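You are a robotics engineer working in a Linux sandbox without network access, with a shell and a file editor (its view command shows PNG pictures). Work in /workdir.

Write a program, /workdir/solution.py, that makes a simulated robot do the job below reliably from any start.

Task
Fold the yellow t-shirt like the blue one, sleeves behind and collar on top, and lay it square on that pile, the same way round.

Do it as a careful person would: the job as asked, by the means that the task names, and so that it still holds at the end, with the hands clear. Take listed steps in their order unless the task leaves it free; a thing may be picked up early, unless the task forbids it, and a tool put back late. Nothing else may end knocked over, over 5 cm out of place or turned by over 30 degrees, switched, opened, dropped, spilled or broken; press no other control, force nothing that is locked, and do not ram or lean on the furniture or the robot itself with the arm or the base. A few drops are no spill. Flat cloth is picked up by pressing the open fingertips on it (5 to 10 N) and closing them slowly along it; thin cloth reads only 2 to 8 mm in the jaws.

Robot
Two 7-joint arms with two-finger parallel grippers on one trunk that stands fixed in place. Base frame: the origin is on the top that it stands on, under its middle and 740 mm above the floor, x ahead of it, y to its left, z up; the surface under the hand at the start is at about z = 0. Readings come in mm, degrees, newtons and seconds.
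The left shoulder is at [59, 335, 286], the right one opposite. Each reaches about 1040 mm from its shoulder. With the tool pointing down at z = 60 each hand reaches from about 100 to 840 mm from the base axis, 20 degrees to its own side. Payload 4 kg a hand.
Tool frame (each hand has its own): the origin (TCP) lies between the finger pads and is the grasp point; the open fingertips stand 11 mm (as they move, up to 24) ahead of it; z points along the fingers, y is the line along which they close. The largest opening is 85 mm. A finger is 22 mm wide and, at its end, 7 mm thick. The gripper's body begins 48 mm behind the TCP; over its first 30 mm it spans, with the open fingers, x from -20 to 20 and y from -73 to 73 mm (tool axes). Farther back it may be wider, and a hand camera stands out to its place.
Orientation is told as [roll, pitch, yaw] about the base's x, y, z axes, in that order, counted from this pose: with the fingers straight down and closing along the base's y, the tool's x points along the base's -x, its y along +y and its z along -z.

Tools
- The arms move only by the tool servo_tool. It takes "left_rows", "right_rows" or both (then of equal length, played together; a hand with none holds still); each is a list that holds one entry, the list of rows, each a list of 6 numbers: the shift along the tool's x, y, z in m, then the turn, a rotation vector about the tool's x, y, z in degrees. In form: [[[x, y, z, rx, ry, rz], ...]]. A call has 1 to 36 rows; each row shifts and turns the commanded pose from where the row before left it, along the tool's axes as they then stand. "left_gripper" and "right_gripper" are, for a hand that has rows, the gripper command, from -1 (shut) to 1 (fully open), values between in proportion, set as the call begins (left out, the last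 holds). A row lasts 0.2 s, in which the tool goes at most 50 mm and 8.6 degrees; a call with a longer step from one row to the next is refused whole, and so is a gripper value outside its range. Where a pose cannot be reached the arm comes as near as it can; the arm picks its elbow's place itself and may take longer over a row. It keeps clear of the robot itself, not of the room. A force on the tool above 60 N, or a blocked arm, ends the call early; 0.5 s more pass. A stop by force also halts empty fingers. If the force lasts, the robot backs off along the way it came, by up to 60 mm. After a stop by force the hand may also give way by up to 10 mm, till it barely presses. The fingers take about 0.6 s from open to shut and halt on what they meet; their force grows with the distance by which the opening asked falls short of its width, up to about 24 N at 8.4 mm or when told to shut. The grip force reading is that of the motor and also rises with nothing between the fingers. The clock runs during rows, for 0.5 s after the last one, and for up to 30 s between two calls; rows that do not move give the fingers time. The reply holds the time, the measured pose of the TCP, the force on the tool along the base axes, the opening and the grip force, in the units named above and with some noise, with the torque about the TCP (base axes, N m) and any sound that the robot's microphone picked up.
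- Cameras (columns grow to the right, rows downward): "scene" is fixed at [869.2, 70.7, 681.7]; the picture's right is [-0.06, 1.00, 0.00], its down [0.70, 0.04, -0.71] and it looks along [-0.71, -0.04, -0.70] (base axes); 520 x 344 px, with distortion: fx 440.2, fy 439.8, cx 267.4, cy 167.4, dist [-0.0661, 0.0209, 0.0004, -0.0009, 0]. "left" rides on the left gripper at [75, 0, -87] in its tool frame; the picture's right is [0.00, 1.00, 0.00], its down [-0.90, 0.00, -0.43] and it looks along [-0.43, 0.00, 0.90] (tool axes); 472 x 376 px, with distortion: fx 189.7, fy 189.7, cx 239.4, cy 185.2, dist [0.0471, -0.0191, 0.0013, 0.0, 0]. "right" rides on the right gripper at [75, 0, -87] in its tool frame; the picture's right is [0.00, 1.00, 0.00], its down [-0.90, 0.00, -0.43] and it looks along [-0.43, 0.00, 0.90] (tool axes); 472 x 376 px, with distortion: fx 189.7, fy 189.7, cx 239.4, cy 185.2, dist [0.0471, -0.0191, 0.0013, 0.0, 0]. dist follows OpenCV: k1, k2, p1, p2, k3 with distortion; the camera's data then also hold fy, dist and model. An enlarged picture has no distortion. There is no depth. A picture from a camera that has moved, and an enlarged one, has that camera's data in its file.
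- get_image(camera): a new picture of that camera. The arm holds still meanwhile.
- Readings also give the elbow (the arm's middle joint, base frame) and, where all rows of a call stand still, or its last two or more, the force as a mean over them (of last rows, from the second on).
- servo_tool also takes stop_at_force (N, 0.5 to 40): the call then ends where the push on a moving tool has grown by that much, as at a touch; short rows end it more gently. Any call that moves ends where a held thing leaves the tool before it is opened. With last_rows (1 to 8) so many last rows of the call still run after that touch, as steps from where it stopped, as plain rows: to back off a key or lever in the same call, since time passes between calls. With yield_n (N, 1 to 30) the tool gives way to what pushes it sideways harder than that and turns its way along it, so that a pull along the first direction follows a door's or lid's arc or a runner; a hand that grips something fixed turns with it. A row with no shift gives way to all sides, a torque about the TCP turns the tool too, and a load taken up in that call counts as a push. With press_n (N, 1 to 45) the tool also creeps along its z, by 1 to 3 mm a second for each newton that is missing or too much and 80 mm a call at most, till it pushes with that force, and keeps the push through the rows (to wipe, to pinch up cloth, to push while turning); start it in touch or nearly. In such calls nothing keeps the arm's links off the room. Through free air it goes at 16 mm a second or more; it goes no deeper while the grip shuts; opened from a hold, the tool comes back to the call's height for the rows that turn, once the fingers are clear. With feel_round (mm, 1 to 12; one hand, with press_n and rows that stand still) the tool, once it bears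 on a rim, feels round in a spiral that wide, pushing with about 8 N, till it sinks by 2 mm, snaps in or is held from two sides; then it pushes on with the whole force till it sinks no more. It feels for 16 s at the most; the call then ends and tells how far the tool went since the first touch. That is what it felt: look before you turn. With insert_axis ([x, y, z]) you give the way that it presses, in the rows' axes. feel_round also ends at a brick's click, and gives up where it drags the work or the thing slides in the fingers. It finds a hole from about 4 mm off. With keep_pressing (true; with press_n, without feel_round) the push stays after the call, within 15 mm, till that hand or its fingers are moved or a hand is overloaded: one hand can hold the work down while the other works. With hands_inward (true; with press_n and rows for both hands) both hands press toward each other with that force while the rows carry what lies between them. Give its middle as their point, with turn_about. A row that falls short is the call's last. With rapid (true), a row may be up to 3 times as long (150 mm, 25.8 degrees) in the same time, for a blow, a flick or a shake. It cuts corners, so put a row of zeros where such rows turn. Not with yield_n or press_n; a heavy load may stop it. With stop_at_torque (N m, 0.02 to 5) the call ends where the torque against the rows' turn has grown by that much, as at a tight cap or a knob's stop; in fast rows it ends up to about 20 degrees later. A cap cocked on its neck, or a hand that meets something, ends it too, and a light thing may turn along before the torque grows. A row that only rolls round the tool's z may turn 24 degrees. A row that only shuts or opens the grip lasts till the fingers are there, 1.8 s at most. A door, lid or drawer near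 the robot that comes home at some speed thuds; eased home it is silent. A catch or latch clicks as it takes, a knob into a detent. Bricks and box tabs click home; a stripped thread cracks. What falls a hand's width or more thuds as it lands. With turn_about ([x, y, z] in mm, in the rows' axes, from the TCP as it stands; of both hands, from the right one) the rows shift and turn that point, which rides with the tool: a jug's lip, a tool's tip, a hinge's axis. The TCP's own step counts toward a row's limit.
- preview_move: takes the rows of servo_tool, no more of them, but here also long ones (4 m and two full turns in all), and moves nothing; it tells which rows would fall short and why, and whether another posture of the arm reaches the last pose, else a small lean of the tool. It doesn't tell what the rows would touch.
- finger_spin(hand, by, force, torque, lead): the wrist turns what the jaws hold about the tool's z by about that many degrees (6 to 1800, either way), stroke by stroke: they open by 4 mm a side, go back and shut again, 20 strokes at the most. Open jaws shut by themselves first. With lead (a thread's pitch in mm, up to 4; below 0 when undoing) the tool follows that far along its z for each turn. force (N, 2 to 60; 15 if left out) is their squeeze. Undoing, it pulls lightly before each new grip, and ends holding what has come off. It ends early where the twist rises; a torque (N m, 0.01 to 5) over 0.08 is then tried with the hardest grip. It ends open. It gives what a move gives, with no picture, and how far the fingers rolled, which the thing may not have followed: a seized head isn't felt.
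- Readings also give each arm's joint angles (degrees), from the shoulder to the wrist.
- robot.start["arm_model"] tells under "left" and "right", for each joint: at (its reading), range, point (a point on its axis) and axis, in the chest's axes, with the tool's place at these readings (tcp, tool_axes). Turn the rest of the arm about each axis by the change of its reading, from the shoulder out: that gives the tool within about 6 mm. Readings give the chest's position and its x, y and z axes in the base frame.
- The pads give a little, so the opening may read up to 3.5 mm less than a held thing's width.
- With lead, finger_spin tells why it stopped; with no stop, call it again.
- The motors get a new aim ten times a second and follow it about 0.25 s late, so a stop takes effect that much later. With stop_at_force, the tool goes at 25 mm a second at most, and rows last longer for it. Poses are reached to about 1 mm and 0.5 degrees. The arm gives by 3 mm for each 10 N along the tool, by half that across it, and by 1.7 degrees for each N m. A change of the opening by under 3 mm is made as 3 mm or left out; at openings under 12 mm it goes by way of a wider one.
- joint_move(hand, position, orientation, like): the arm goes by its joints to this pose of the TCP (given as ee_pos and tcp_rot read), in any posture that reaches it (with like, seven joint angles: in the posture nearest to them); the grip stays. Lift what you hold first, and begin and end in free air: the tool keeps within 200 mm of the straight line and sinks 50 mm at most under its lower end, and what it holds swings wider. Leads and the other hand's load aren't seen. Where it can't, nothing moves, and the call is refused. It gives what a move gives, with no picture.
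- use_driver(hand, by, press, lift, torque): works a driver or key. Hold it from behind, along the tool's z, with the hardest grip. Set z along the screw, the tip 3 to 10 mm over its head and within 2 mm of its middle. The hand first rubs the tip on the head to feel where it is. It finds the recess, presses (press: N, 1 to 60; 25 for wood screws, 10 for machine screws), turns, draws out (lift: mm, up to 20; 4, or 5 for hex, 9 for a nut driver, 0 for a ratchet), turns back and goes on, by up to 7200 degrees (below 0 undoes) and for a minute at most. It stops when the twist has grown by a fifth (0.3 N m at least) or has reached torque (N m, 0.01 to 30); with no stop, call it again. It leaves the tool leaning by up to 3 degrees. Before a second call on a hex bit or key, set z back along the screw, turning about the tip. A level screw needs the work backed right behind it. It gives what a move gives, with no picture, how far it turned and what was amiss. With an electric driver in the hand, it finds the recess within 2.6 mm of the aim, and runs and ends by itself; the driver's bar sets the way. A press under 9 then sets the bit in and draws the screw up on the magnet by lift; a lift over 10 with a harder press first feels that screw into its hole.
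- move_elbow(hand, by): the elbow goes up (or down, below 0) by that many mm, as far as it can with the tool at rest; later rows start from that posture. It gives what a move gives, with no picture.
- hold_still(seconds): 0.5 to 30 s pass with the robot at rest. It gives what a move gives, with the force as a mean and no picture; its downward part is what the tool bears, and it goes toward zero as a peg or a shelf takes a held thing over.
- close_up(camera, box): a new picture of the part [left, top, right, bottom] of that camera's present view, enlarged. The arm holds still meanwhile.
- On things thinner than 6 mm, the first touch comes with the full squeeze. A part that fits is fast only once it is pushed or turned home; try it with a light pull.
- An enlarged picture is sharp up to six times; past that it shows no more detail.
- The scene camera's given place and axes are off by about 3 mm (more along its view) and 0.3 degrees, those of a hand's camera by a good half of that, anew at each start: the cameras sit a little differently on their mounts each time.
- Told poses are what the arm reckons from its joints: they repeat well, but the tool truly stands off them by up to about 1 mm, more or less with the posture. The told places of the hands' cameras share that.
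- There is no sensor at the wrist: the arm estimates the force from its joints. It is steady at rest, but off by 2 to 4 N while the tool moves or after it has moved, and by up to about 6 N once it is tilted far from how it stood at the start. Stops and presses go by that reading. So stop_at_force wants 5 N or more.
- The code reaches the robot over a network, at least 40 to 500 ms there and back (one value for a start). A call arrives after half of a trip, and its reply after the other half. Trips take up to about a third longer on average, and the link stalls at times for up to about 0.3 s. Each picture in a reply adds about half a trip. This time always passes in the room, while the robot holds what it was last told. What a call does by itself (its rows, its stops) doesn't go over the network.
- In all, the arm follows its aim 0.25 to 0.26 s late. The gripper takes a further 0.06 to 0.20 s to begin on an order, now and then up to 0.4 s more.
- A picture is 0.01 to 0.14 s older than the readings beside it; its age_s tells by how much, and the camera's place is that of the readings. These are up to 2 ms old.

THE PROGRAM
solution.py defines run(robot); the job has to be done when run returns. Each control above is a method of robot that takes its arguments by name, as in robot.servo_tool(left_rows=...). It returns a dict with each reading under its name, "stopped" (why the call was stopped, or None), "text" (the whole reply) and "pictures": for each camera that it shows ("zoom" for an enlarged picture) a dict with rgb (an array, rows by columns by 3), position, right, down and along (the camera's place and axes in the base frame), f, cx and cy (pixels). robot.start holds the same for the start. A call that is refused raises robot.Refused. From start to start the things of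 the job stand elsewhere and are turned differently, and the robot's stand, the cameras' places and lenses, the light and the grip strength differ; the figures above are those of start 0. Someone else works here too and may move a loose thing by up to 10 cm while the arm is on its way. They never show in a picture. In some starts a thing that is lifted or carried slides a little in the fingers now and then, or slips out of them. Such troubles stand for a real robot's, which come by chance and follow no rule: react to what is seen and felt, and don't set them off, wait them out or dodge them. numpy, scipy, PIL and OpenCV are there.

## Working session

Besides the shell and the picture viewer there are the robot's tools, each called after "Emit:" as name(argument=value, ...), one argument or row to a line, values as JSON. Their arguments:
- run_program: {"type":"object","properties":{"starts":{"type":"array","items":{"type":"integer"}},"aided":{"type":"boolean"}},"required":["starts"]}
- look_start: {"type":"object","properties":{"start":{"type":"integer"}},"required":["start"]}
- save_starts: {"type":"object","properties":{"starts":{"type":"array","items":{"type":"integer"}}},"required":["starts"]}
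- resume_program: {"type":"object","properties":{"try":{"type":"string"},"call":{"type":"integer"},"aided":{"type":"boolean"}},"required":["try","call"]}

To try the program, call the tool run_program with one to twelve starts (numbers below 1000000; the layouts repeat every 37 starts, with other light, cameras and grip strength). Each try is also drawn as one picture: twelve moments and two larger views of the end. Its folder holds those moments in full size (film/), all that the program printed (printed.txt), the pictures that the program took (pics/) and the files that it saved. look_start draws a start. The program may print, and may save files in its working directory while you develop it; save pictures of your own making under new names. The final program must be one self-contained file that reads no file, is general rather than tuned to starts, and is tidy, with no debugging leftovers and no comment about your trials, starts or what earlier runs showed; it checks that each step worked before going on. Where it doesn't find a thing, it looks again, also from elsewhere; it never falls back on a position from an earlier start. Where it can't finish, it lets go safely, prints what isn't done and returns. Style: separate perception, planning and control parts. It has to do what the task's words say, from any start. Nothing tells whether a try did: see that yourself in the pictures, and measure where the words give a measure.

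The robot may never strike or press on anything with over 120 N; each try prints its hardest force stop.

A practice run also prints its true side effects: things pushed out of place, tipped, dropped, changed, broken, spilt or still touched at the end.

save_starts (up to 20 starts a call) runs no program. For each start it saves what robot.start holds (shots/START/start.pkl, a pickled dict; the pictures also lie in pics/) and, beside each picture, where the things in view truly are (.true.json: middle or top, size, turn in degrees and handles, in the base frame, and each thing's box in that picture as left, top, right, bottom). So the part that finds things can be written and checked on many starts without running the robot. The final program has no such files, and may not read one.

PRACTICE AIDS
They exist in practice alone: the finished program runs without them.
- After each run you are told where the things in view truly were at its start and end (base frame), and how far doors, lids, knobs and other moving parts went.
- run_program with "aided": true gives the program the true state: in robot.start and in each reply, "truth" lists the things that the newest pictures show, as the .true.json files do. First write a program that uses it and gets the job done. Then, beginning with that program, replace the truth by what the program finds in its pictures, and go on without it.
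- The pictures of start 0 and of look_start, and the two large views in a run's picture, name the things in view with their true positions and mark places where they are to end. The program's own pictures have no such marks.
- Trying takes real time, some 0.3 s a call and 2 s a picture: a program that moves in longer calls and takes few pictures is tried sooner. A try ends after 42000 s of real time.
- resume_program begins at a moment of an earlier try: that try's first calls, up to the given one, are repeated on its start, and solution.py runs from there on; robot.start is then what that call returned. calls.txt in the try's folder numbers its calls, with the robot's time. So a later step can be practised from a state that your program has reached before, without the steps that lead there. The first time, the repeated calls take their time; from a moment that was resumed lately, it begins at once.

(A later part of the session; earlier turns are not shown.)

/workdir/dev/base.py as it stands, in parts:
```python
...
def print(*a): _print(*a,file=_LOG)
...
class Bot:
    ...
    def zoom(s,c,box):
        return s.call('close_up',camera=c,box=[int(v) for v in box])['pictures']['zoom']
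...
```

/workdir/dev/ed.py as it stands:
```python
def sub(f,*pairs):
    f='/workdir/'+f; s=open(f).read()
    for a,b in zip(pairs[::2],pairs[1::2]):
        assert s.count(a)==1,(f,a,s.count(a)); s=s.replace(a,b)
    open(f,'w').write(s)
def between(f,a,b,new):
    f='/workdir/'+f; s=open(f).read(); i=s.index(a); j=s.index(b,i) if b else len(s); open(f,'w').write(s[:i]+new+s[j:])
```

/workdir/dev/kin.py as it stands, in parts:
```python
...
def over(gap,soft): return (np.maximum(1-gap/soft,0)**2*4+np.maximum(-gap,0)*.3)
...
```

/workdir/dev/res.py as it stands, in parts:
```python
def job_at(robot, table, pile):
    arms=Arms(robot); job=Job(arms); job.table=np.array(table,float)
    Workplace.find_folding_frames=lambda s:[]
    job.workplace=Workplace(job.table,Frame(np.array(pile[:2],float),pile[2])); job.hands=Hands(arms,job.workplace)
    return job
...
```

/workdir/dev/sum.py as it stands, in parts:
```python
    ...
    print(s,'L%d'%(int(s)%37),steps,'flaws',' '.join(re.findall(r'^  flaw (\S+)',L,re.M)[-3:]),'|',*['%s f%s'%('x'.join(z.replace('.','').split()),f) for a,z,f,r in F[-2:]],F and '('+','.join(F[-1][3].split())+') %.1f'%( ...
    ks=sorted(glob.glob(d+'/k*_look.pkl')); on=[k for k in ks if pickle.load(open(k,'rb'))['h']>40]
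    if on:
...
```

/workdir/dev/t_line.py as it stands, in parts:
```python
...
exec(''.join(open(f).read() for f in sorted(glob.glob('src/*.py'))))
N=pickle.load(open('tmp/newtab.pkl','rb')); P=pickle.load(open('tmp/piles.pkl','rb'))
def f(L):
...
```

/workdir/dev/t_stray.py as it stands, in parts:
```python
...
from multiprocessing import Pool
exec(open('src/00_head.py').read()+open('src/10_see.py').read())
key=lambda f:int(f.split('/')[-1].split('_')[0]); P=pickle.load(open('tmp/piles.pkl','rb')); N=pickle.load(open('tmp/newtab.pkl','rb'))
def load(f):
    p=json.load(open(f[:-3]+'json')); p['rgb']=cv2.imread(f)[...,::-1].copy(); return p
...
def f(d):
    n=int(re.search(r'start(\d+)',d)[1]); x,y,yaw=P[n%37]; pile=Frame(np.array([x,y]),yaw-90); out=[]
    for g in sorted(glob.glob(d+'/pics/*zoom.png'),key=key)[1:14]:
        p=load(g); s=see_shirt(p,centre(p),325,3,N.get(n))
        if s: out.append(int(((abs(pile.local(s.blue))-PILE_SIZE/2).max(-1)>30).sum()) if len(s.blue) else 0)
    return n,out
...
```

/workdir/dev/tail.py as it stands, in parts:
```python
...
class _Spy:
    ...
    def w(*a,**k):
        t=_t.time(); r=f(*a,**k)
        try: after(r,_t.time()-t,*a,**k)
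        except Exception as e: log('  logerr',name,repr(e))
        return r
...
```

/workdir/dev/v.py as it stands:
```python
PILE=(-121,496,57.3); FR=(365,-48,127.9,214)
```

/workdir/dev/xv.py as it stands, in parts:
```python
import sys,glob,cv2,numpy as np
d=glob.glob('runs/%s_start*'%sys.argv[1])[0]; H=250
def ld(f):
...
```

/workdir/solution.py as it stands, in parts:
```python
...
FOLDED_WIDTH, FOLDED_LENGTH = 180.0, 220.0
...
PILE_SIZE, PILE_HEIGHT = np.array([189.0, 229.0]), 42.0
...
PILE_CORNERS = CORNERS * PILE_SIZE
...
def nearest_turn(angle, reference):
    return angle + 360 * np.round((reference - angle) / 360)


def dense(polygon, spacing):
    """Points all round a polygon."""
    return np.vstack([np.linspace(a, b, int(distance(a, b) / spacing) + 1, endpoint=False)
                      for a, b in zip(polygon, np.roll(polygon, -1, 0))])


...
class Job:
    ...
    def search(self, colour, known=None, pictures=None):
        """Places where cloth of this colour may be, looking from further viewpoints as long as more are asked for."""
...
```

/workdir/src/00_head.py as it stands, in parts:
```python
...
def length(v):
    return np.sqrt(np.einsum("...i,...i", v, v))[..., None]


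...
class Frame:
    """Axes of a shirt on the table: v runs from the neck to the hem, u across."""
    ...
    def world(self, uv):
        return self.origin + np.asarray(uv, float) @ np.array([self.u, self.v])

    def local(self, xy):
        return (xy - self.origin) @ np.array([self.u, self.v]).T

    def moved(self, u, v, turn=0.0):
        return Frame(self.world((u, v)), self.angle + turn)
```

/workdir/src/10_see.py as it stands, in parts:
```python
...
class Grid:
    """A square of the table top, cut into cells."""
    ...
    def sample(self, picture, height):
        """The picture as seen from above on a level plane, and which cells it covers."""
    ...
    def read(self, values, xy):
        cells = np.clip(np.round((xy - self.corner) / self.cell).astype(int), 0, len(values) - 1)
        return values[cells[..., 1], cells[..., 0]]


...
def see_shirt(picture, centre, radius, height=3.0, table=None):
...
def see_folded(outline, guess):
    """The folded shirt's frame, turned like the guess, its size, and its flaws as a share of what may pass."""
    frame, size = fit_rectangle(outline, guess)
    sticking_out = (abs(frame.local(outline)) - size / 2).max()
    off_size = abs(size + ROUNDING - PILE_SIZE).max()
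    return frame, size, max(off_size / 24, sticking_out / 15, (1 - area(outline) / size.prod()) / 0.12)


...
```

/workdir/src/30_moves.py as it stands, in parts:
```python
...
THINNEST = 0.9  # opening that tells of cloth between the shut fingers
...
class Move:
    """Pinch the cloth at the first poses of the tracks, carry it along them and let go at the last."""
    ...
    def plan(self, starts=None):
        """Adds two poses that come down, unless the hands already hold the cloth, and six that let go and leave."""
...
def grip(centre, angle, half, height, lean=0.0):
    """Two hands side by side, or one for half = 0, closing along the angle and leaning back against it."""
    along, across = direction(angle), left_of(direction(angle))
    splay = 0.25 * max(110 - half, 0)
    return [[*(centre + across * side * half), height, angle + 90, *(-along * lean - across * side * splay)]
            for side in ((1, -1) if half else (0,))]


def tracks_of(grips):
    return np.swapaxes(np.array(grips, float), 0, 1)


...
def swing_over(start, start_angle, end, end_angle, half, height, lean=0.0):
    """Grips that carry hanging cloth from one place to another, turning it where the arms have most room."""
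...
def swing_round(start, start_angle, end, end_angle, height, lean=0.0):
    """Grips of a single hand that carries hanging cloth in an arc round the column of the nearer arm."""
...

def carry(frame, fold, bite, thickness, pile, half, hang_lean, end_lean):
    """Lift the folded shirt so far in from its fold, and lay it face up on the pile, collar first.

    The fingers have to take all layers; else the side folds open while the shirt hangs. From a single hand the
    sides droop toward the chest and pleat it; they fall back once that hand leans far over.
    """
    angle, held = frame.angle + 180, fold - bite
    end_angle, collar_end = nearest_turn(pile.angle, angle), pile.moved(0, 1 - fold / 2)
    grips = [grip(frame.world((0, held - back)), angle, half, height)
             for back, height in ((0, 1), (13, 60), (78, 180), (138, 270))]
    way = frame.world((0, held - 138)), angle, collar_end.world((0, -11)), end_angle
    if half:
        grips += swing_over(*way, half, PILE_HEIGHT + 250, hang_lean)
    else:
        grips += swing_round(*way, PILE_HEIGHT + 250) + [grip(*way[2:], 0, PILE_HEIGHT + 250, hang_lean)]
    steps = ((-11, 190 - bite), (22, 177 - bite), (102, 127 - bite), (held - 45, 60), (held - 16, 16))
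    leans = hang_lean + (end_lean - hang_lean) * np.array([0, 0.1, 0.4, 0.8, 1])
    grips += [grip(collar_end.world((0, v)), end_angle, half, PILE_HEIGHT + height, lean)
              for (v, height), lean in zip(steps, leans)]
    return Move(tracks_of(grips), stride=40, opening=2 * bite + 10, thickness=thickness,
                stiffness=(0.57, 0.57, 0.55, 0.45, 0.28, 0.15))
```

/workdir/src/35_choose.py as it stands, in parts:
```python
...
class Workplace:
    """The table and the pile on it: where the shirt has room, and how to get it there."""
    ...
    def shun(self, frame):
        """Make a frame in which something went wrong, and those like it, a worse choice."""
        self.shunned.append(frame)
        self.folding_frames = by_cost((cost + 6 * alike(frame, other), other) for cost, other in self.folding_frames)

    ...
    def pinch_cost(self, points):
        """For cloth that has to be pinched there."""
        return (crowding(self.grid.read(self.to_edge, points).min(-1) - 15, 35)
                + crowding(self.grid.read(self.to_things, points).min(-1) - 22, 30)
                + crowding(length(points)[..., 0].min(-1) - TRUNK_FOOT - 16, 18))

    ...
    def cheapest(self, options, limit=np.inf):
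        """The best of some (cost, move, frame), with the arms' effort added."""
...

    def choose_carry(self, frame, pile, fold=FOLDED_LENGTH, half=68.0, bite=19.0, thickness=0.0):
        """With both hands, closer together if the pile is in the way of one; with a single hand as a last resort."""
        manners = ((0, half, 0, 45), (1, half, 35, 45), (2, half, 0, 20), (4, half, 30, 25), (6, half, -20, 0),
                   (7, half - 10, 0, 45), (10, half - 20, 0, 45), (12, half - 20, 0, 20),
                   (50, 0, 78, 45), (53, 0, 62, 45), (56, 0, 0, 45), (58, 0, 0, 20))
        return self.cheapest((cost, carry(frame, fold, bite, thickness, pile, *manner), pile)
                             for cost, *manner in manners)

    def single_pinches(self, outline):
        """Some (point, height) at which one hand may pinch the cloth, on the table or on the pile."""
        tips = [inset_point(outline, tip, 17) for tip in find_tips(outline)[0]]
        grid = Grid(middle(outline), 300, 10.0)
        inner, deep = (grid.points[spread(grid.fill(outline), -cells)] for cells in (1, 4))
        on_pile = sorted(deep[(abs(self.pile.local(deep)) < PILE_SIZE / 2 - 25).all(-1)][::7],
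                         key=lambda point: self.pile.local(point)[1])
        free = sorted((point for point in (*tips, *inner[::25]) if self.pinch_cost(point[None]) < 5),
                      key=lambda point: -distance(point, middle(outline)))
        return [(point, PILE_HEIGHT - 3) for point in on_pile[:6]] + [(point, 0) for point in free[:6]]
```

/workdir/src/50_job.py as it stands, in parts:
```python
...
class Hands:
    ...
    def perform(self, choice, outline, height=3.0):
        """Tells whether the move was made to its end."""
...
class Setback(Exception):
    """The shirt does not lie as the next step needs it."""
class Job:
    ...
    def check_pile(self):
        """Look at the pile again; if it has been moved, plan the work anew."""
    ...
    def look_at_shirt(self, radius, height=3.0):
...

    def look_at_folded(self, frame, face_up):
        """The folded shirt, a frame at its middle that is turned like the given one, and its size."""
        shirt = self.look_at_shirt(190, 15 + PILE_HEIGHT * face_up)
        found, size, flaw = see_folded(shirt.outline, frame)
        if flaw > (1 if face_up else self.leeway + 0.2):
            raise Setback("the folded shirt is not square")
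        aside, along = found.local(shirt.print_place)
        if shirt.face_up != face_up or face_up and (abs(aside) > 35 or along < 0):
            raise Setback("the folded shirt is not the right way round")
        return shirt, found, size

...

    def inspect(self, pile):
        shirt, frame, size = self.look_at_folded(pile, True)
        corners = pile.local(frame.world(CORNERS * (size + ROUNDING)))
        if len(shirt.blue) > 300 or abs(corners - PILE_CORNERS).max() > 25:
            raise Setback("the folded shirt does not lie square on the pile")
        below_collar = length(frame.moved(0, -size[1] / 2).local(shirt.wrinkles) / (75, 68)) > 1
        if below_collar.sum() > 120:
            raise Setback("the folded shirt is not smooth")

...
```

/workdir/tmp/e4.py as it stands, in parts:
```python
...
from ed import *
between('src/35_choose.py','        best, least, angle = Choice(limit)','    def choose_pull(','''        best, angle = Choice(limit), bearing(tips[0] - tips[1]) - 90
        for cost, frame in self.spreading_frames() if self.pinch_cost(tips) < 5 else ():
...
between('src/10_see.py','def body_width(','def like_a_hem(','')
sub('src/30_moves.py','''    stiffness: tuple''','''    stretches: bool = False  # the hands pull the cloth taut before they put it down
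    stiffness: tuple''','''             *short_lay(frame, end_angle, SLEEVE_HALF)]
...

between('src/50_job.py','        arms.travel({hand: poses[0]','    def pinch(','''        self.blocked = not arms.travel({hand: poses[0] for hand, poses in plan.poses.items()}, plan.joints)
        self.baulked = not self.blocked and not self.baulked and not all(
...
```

Emit:
run_program(
  starts=[2520,2557,2594,2631],
  aided=true,
)

```text
start 2520: the program ran to its end; ended at 623 s after 182 calls; force stops 0; side effects: none; picture: runs/051_start2520/film.png
truly, at the start (base frame, mm): yellow t-shirt middle [124.0, 154.0, 31.0], its own corners (two of the hem, then the upper outer ends) [[147.0, 176.0, 2.0], [118.0, 170.0, 1.0], [27.0, 196.0, 1.0], [189.0, 71.0, 2.0]], the middle of its top edge [102.0, 107.0, 2.0], 21% lying open
truly, at the end (base frame, mm): yellow t-shirt middle [-114.0, 499.0, 60.0], its own corners (two of the hem, then the upper outer ends) [[-134.0, 411.0, 52.0], [-175.0, 464.0, 57.0], [-117.0, 437.0, 61.0], [-167.0, 478.0, 72.0]], the middle of its top edge [-180.0, 441.0, 45.0], 25% lying open
The yellow shirt lies folded on the pile.

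start 2557: the program ran to its end; ended at 903 s after 266 calls; force stops 0; side effects: none; picture: runs/051_start2557/film.png
truly, at the start (base frame, mm): yellow t-shirt middle [124.0, 154.0, 31.0], its own corners (two of the hem, then the upper outer ends) [[147.0, 176.0, 2.0], [118.0, 170.0, 1.0], [27.0, 196.0, 1.0], [189.0, 71.0, 2.0]], the middle of its top edge [102.0, 107.0, 2.0], 21% lying open
truly, at the end (base frame, mm): yellow t-shirt middle [307.0, 47.0, 13.0], its own corners (two of the hem, then the upper outer ends) [[426.0, 20.0, 24.0], [300.0, -47.0, 1.0], [433.0, -66.0, 1.0], [174.0, 218.0, 32.0]], the middle of its top edge [232.0, 60.0, 2.0], 36% lying open; folded blue t-shirt middle [-119.0, 492.0, 31.0], turned 146.0 degrees; folded red t-shirt middle [-128.0, 482.0, 10.0], turned 144.0 degrees
Beginning again: the folded shirt is not smooth
dev limit

start 2594: the program ran to its end; ended at 901 s after 297 calls; force stops 0; side effects: child tee is still touched; picture: runs/051_start2594/film.png
truly, at the start (base frame, mm): yellow t-shirt middle [124.0, 154.0, 31.0], its own corners (two of the hem, then the upper outer ends) [[147.0, 176.0, 2.0], [118.0, 170.0, 1.0], [27.0, 196.0, 1.0], [189.0, 71.0, 2.0]], the middle of its top edge [102.0, 107.0, 2.0], 21% lying open
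truly, at the end (base frame, mm): yellow t-shirt middle [221.0, 108.0, 15.0], its own corners (two of the hem, then the upper outer ends) [[302.0, -56.0, 13.0], [243.0, 56.0, 1.0], [149.0, 211.0, 1.0], [268.0, -45.0, 17.0]], the middle of its top edge [121.0, 115.0, 5.0], 38% lying open; folded blue t-shirt middle [-119.0, 492.0, 31.0], turned 146.0 degrees; folded red t-shirt middle [-128.0, 482.0, 10.0], turned 144.0 degrees; pill wheel middle [34.0, 197.0, -360.0], turned 135.0 degrees
Beginning again: the folded shirt is not smooth
Beginning again: the folded shirt is not square
dev limit

start 2631: the program ran to its end; ended at 390 s after 113 calls; force stops 0; side effects: none; picture: runs/051_start2631/film.png
truly, at the start (base frame, mm): yellow t-shirt middle [124.0, 154.0, 31.0], its own corners (two of the hem, then the upper outer ends) [[147.0, 176.0, 2.0], [118.0, 170.0, 1.0], [27.0, 196.0, 1.0], [189.0, 71.0, 2.0]], the middle of its top edge [102.0, 106.0, 2.0], 21% lying open
truly, at the end (base frame, mm): yellow t-shirt middle [-126.0, 486.0, 62.0], its own corners (two of the hem, then the upper outer ends) [[-150.0, 405.0, 59.0], [-165.0, 434.0, 43.0], [-157.0, 445.0, 80.0], [-189.0, 464.0, 74.0]], the middle of its top edge [-195.0, 403.0, 42.0], 25% lying open
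The yellow shirt lies folded on the pile.
```

```bash
cd /workdir && OMP_NUM_THREADS=1 python3 dev/ends.py 051 && python3 -c "
import cv2; a=cv2.imread('tmp/a.png'); cv2.imwrite('tmp/a.png',a[:,:980])"; for d in runs/051_*; do grep -E "pic" $d/log.txt | tail -1 | cut -c1-40; grep -E "FRAMES|FOLDED" $d/log.txt | cut -c1-100; done
```

```text
2520 L4 size [171. 217.] edges [ 8.  1. -4. -3.] turn -4 out 6 wrinkles 1
# 180 pic left {'top_z': 88.0, 'lies_ope
  FRAMES 20s [('59.7', '(355,-129,120.0)'), ('61.9', '(338,-186,115.0)'), ('62.1', '(415,-153,120.0)
  FOLDED (343,-36,120.3) [174. 224.] flaw 0.41 rel [  2.4 127.4]
  FOLDED (-118,494,52.0) [170. 217.] flaw 0.57 rel [2.  1.1]
# 264 pic right {'top_z': 41.0, 'lies_op
  FRAMES 25s [('56.7', '(431,-155,125.0)'), ('58.0', '(383,-131,125.0)'), ('58.6', '(379,-177,120.0)
  FOLDED (367,-34,124.7) [189. 213.] flaw 0.47 rel [ -2.2 123.4]
  FOLDED (-125,500,52.8) [177. 214.] flaw 0.82 rel [ 5.7 -0.4]
# 294 pic left {'top_z': 47.0, 'lies_ope
  FRAMES 28s [('59.7', '(355,-129,120.0)'), ('62.1', '(415,-153,120.0)'), ('64.0', '(443,-179,125.0)
  FOLDED (358,-29,122.7) [180. 223.] flaw 0.38 rel [  1.3 125.9]
  FOLDED (-121,484,58.9) [167. 228.] flaw 0.89 rel [-0.7 -9.9]
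  FOLDED (277,-2,119.0) [176. 217.] flaw 0.52 rel [  2.3 136.9]
  FOLDED (-125,477,55.5) [155. 253.] flaw 1.20 rel [ -1.5 -17.4]
# 111 pic left {'top_z': 92.0, 'lies_ope
  FRAMES 26s [('56.7', '(431,-155,125.0)'), ('58.0', '(383,-131,125.0)'), ('58.6', '(379,-177,120.0)
  FOLDED (376,-27,130.2) [176. 217.] flaw 0.36 rel [  2.6 124.7]
  FOLDED (-129,487,55.6) [174. 217.] flaw 0.52 rel [  4.  -10.5]Traceback (most recent call last):
  File "/workdir/dev/ends.py", line 20, in <module>
    s=see_shirt(p,pile.origin,190,57); f,size,flaw=see_folded(s.outline,pile); uv=pile.local(s.outline)
                                                              ^^^^^^^^^
AttributeError: 'NoneType' object has no attribute 'outline'
```

View /workdir/tmp/a.png

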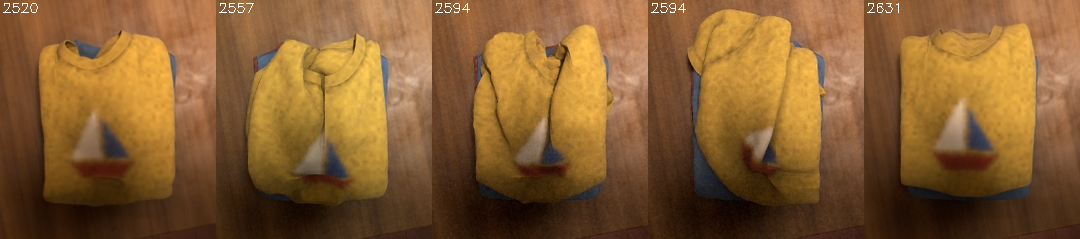

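```bash
cd /workdir && cat src/*.py > solution.py; cat > dev/onpile.py <<'EOF'
"""onpile.py RUNS: every look at the shirt on the pile (dev builds)"""
import sys,re,glob,pickle
exec(open('src/00_head.py').read()+open('src/10_see.py').read()); P=pickle.load(open('tmp/piles.pkl','rb')); T=[]
for d in sorted(sum((glob.glob('runs/%s_start*'%a) for a in sys.argv[1:]),[])):
    n=int(re.search(r'start(\d+)',d)[1]); x,y,yaw=P[n%37]; pile=Frame(np.array([x,y]),yaw-90)
    for f in sorted(glob.glob(d+'/k*_look.pkl')):
        k=pickle.load(open(f,'rb'))
        if k['h']!=57: continue
        s=see_shirt(k['p'],pile.origin,190,57); fr,size,flaw=see_folded(s.outline,pile); y=next(t for t in k['truth'] if 'yellow' in t['name'])
        print(n,f[-12:-9],size.round(),'wr',(length(fr.moved(0,-size[1]/2).local(s.wrinkles)/(75,68))>1).sum(),'top',y['top_z'],end=' | ')
        g=Grid((0,0),1,1); uu,vv=np.meshgrid(np.arange(-140,140,1.3),np.arange(-155,155,1.3)); g.points=pile.world(np.stack([-uu,vv],-1)); rgb,_=g.sample(k['p'],57)
        im=np.ascontiguousarray(np.clip(rgb*220/np.percentile(rgb,98),0,255).astype('u1')[...,::-1]); cv2.putText(im,str(n),(2,12),0,.45,(255,255,255)); T.append(im)
cv2.imwrite('tmp/a.png',np.hstack(T))
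EOF
OMP_NUM_THREADS=1 python3 dev/onpile.py 051; echo; for d in runs/046_*; do grep -E "pic" $d/log.txt | tail -1 | grep -o "top_z': [0-9]*" ; done | tr '\n' ' '; grep -E "servo" runs/051_start2557/log.txt | grep -B3 -A1 "l\[-[0-9]*, 5[0-9]*, [678][0-9]\]" | head -6 | cut -c1-90
```

```text
2520 k14 [171. 217.] wr 1 top 88.0 | 2557 k09 [177. 214.] wr 118 top 90.0 | 2594 k07 [168. 223.] wr 378 top 103.0 | 2594 k19 [158. 249.] wr 179 top 93.0 | 2631 k08 [173. 218.] wr 4 top 92.0 | 
top_z': 78 top_z': 77 top_z': 77 top_z': 76 top_z': 76 top_z': 89 top_z': 83 top_z': 74 # 98 servo 44s t 314.3  l[319, 35, 29] F[-0.4, -0.4, 6.6] w49.2 g2
# 99 servo 91s t 317.4  l[320, 35, 32] F[0.6, -3.3, 9.1] w7.0 g22
# 100 servo 218s t 326.1  l[118, 674, 315] F[-0.2, -0.4, 0.3] w6.3 g19
# 101 servo 169s t 332.6  l[-67, 577, 75] F[1.0, 0.9, 1.2] w4.8 g31
# 102 servo 38s t 335.5  l[-51, 604, 249] F[0.2, 1.5, 1.4] w28.1 g0
```

View /workdir/tmp/a.png

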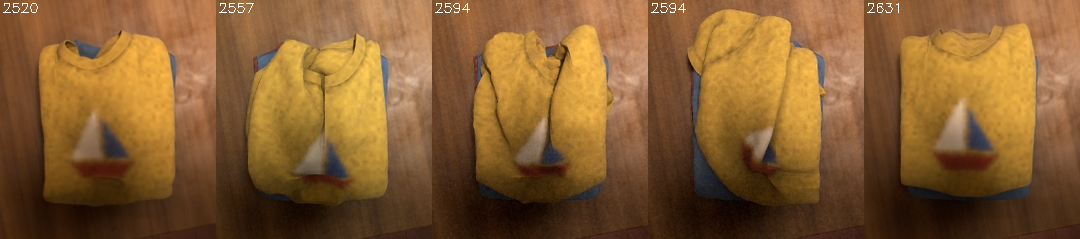

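```bash
cd /workdir && cp -r src src_bak11 && python3 - <<'EOF'
import sys; sys.path.insert(0,'dev')
from ed import *
between('src/30_moves.py','def carry(',None,'''def carry(frame, fold, bite, thickness, target, half, hang_lean, end_lean, level=PILE_HEIGHT, face_up=False):
    """Lift the folded shirt so far in from its fold, and lay it face up on the target at this level, collar first.

    The fingers have to take all layers; else the side folds open while the shirt hangs.
    """
    angle, held = frame.angle + (0 if face_up else 180), fold - bite
    end_angle, collar_end = nearest_turn(target.angle, angle), target.moved(0, 1 - fold / 2)
    grips = [grip(frame.world((0, held - back)), angle, half, height)
             for back, height in ((0, 1), (13, 60), (78, 180), (138, 270))]
    way = frame.world((0, held - 138)), angle, collar_end.world((0, -11)), end_angle
    if not half:
        grips += swing_round(*way, level + 250) + [grip(*way[2:], 0, level + 250, hang_lean)]
    elif level:
        grips += swing_over(*way, half, level + 250, hang_lean)
    else:
        grips.append(grip(*way[2:], half, 270, hang_lean))
    steps = ((-11, 190 - bite), (22, 177 - bite), (102, 127 - bite), (held - 45, 60), (held - 16, 16))
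    leans = hang_lean + (end_lean - hang_lean) * np.array([0, 0.1, 0.4, 0.8, 1])
    grips += [grip(collar_end.world((0, v)), end_angle, half, level + height, lean)
              for (v, height), lean in zip(steps, leans)]
    return Move(tracks_of(grips), stride=40, opening=2 * bite + 10, thickness=thickness,
                stiffness=(0.57, 0.57, 0.55, 0.45, 0.28, 0.15))
''')
between('src/35_choose.py','    def choose_carry(','    def single_pinches','''    def choose_carry(self, frame, pile, fold=FOLDED_LENGTH, half=68.0, bite=19.0, thickness=0.0, face_up=False):
        """With both hands, closer together if the pile is in the way of one; with a single hand as a last resort."""
        manners = ((0, half, 0, 45), (1, half, 35, 45), (2, half, 0, 20), (4, half, 30, 25), (6, half, -20, 0),
                   (7, half - 10, 0, 45), (10, half - 20, 0, 45), (12, half - 20, 0, 20),
                   (50, 0, 45, 45), (52, 0, 0, 45), (54, 0, 0, 20))
        return self.cheapest((cost, carry(frame, fold, bite, thickness, pile, *manner, face_up=face_up), pile)
                             for cost, *manner in manners)

    def choose_turn_over(self, frame, pile, fold, half, bite, thickness):
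        """Turn the folded shirt face up on the table with both hands, if it can be carried to the pile from there.

        From a single hand its sides droop toward the face that lay underneath, and pleat that face.
        """
        options = []
        for shift in (0, 50, 100):
            turned = frame.moved(0, fold / 2 + shift, 180)
            outline = turned.world(dense(PILE_CORNERS, 20))
            if self.choose_carry(turned.moved(0, -fold / 2), pile, fold, half, face_up=True).feasible:
                options += [(self.pinch_cost(outline) + shift / 50 + extra,
                             carry(frame, fold, bite, thickness, turned, half, 0, lean, level=0), turned)
                            for extra, lean in ((0, 45), (2, 20))]
        return self.cheapest(options, 30)

''')
between('src/50_job.py','    def look_at_folded(','    def inspect','''    def look_at_folded(self, frame, face_up, on_pile=False):
        """The folded shirt, a frame at its middle that is turned like the given one, and its size."""
        shirt = self.look_at_shirt(190, 15 + PILE_HEIGHT * on_pile)
        found, size, flaw = see_folded(shirt.outline, frame)
        if flaw > (1 if on_pile else self.leeway + 0.2):
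            raise Setback("the folded shirt is not square")
        aside, along = found.local(shirt.print_place)
        if shirt.face_up != face_up or face_up and (abs(aside) > 35 or along < 0):
            raise Setback("the folded shirt is not the right way round")
        return shirt, found, size

    def put_on_pile(self, frame, face_up=False):
        """Lay the folded shirt face up on the pile. Tells the pile's frame."""
        for bite, thickness in ((19, 4.2), (25, 4.2), (22, 4.2), (25, THINNEST)):
            pile = self.check_pile()
            shirt, frame, size = self.look_at_folded(frame, face_up)
            collar = frame.moved(0, -size[1] / 2)
            task = collar, pile, size[1], size[0] / 2 - 22, bite, thickness
            choice = self.workplace.choose_carry(*task, face_up)
            if not face_up and not (choice.feasible and len(choice.plan.poses) == 2):
                turn_over = self.workplace.choose_turn_over(*task)
                choice = turn_over if turn_over.feasible else choice
            if not choice.feasible:
                break
            if self.hands.perform(choice, shirt.outline, 15):
                self.place = choice.frame.origin
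                return pile if choice.frame is pile else self.put_on_pile(choice.frame, True)
        self.workplace.shun(collar)
        raise Setback("the folded shirt could not be carried to the pile")

''')
sub('src/50_job.py','self.look_at_folded(pile, True)','self.look_at_folded(pile, True, on_pile=True)')
EOF
cat > tmp/q.py <<'EOF'
import sys,pickle,glob,re
exec(''.join(open(f).read() for f in sorted(glob.glob('src/*.py')))); Workplace.find_folding_frames=lambda s:[]; N=pickle.load(open('tmp/newtab.pkl','rb'))
for n,pl,f in ((2514,(389,21,290.5),(286,310,233.6)),(2483,(-121,496,57.3),(365,-48,127.9)),(2483,(-121,496,57.3),(343,-36,120.3)),(2483,(-121,496,57.3),(277,-2,119)),(2350,(479,58,346),(291,-102,102.8))):
    pile=Frame(np.array(pl[:2],float),pl[2]); fr=Frame(np.array(f[:2],float),f[2]).moved(0,-108); w=Workplace(N[n],pile)
    c=w.choose_turn_over(fr,pile,216,65,19,4)
    if not c.feasible: print(n,'none',c.cost); continue
    d=w.choose_carry(c.frame.moved(0,-108),pile,216,65,19,4,True); print(n,'%.1f %.1f'%(c.cost,c.plan.cost),c.frame.origin.round(),'%.1f'%d.cost,list(d.plan.poses))
EOF
OMP_NUM_THREADS=1 python3 tmp/q.py
cat > dev/x8.py <<'EOF'
TABLE=[[617, 20], [36, 600], [-40, 600], [-40, -600], [-3, -600]]
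def run(robot):
    global SPY
    SPY=_Spy(robot); job=job_at(SPY,TABLE,PILE); fr=Frame(np.array(FR[:2],float),FR[2]); job.place=fr.origin; job.leeway=1.2
    try: job.inspect(job.put_on_pile(fr))
    except Setback as e: print(e)
EOF
echo "PILE=(-121,492,56); FR=(358,-29,122.7)" > dev/v.py; cat src/*.py dev/tail.py dev/res.py dev/x8.py dev/v.py > solution.py; python3 -c "import solution"; rm -f log.txt; grep -n -B8 "FOLDED (358" runs/051_start2594/log.txt | cut -c1-60
```

```text
2514 none 75.36604277458805
2483 1.4 1.3 [334.  -9.] 50.0 ['left']
2483 1.9 1.9 [318.   7.] 50.0 ['left']
2483 0.4 1.3 [277.  -2.] 50.0 ['left']
2350 none inf
99-# 77 joint 9s t 258.1  l[-66, 447, 399] F[-0.3, -0.3, 2.2
100-# 78 joint 4s t 263.0  r[380, -520, 324] F[1.8, 2.3, -1.
101-# 79 pic left {'top_z': 38.0, 'lies_open': 0.28, 'own_co
102-  PILE (-116,493,57.7)
103-# 81 joint 5s t 269.1  l[380, 520, 324] F[1.2, 0.8, 0.9]
104-# 82 joint 3s t 273.1  r[318, -87, 351] F[1.1, 1.4, 0.7]
105-# 83 pic right {'top_z': 38.0, 'lies_open': 0.28, 'own_c
106-  SHIRT k06 (38280, True, 0, 0)
107:  FOLDED (358,-29,122.7) [180. 223.] flaw 0.38 rel [  1.
```

Emit:
resume_program(
  try="051_start2594",
  call=80,
  aided=true,
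)

```text
start 2594: the program ran to its end; ended at 356 s after 34 calls; force stops 0; side effects: none; picture: runs/052_start2594/film.png
truly, at the start (base frame, mm): yellow t-shirt middle [124.0, 154.0, 31.0], its own corners (two of the hem, then the upper outer ends) [[147.0, 176.0, 2.0], [118.0, 170.0, 1.0], [27.0, 196.0, 1.0], [189.0, 71.0, 2.0]], the middle of its top edge [102.0, 107.0, 2.0], 21% lying open
truly, at the end (base frame, mm): yellow t-shirt middle [-122.0, 485.0, 63.0], its own corners (two of the hem, then the upper outer ends) [[-127.0, 412.0, 57.0], [-171.0, 450.0, 43.0], [-139.0, 438.0, 52.0], [-187.0, 433.0, 51.0]], the middle of its top edge [-183.0, 395.0, 36.0], 24% lying open; folded blue t-shirt middle [-119.0, 492.0, 31.0], turned 146.0 degrees; folded red t-shirt middle [-128.0, 482.0, 10.0], turned 144.0 degrees
the folded shirt is not square
```

```bash
cd /workdir && d=$(ls -d runs/052_*) && grep -E "FOLDED|CARRY|STOP" $d/log.txt | cut -c1-100; grep pic $d/log.txt | tail -1 | cut -c1-36; n=$(ls $d/pics/*zoom.png | wc -l); python3 - <<'EOF'
import glob,cv2,numpy as np
fs=sorted(glob.glob('runs/052_*/pics/*zoom.png'),key=lambda f:int(f.split('/')[-1].split('_')[0]))
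cv2.imwrite('tmp/a.png',np.hstack([cv2.resize(cv2.imread(f),(330,263)) for f in (fs[-4],fs[-2],fs[-1])]))
EOF
```

```text
  FOLDED (358,-29,122.1) [180. 222.] flaw 0.38 rel [-0.2  0.4]
  CARRY [[0, -31], [0, -45]]
  FOLDED (325,12,306.0) [184. 235.] flaw 0.44 rel [-6.6 -2.4]
  CARRY [[-45, -45]]
  FOLDED (-118,485,58.3) [156. 235.] flaw 1.16 rel [-2.8 -7.1]
# 33 pic left {'top_z': 98.0, 'lies_
```

View /workdir/tmp/a.png

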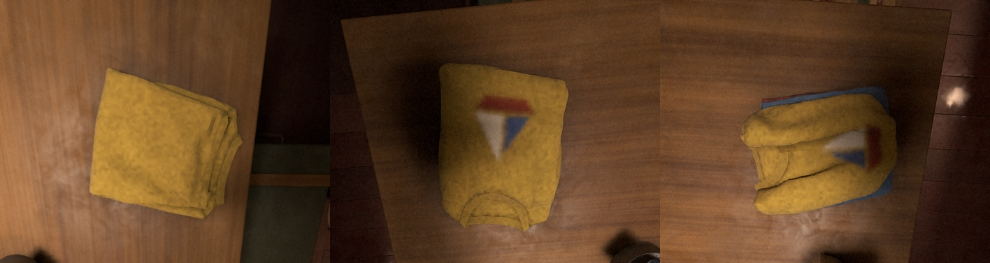

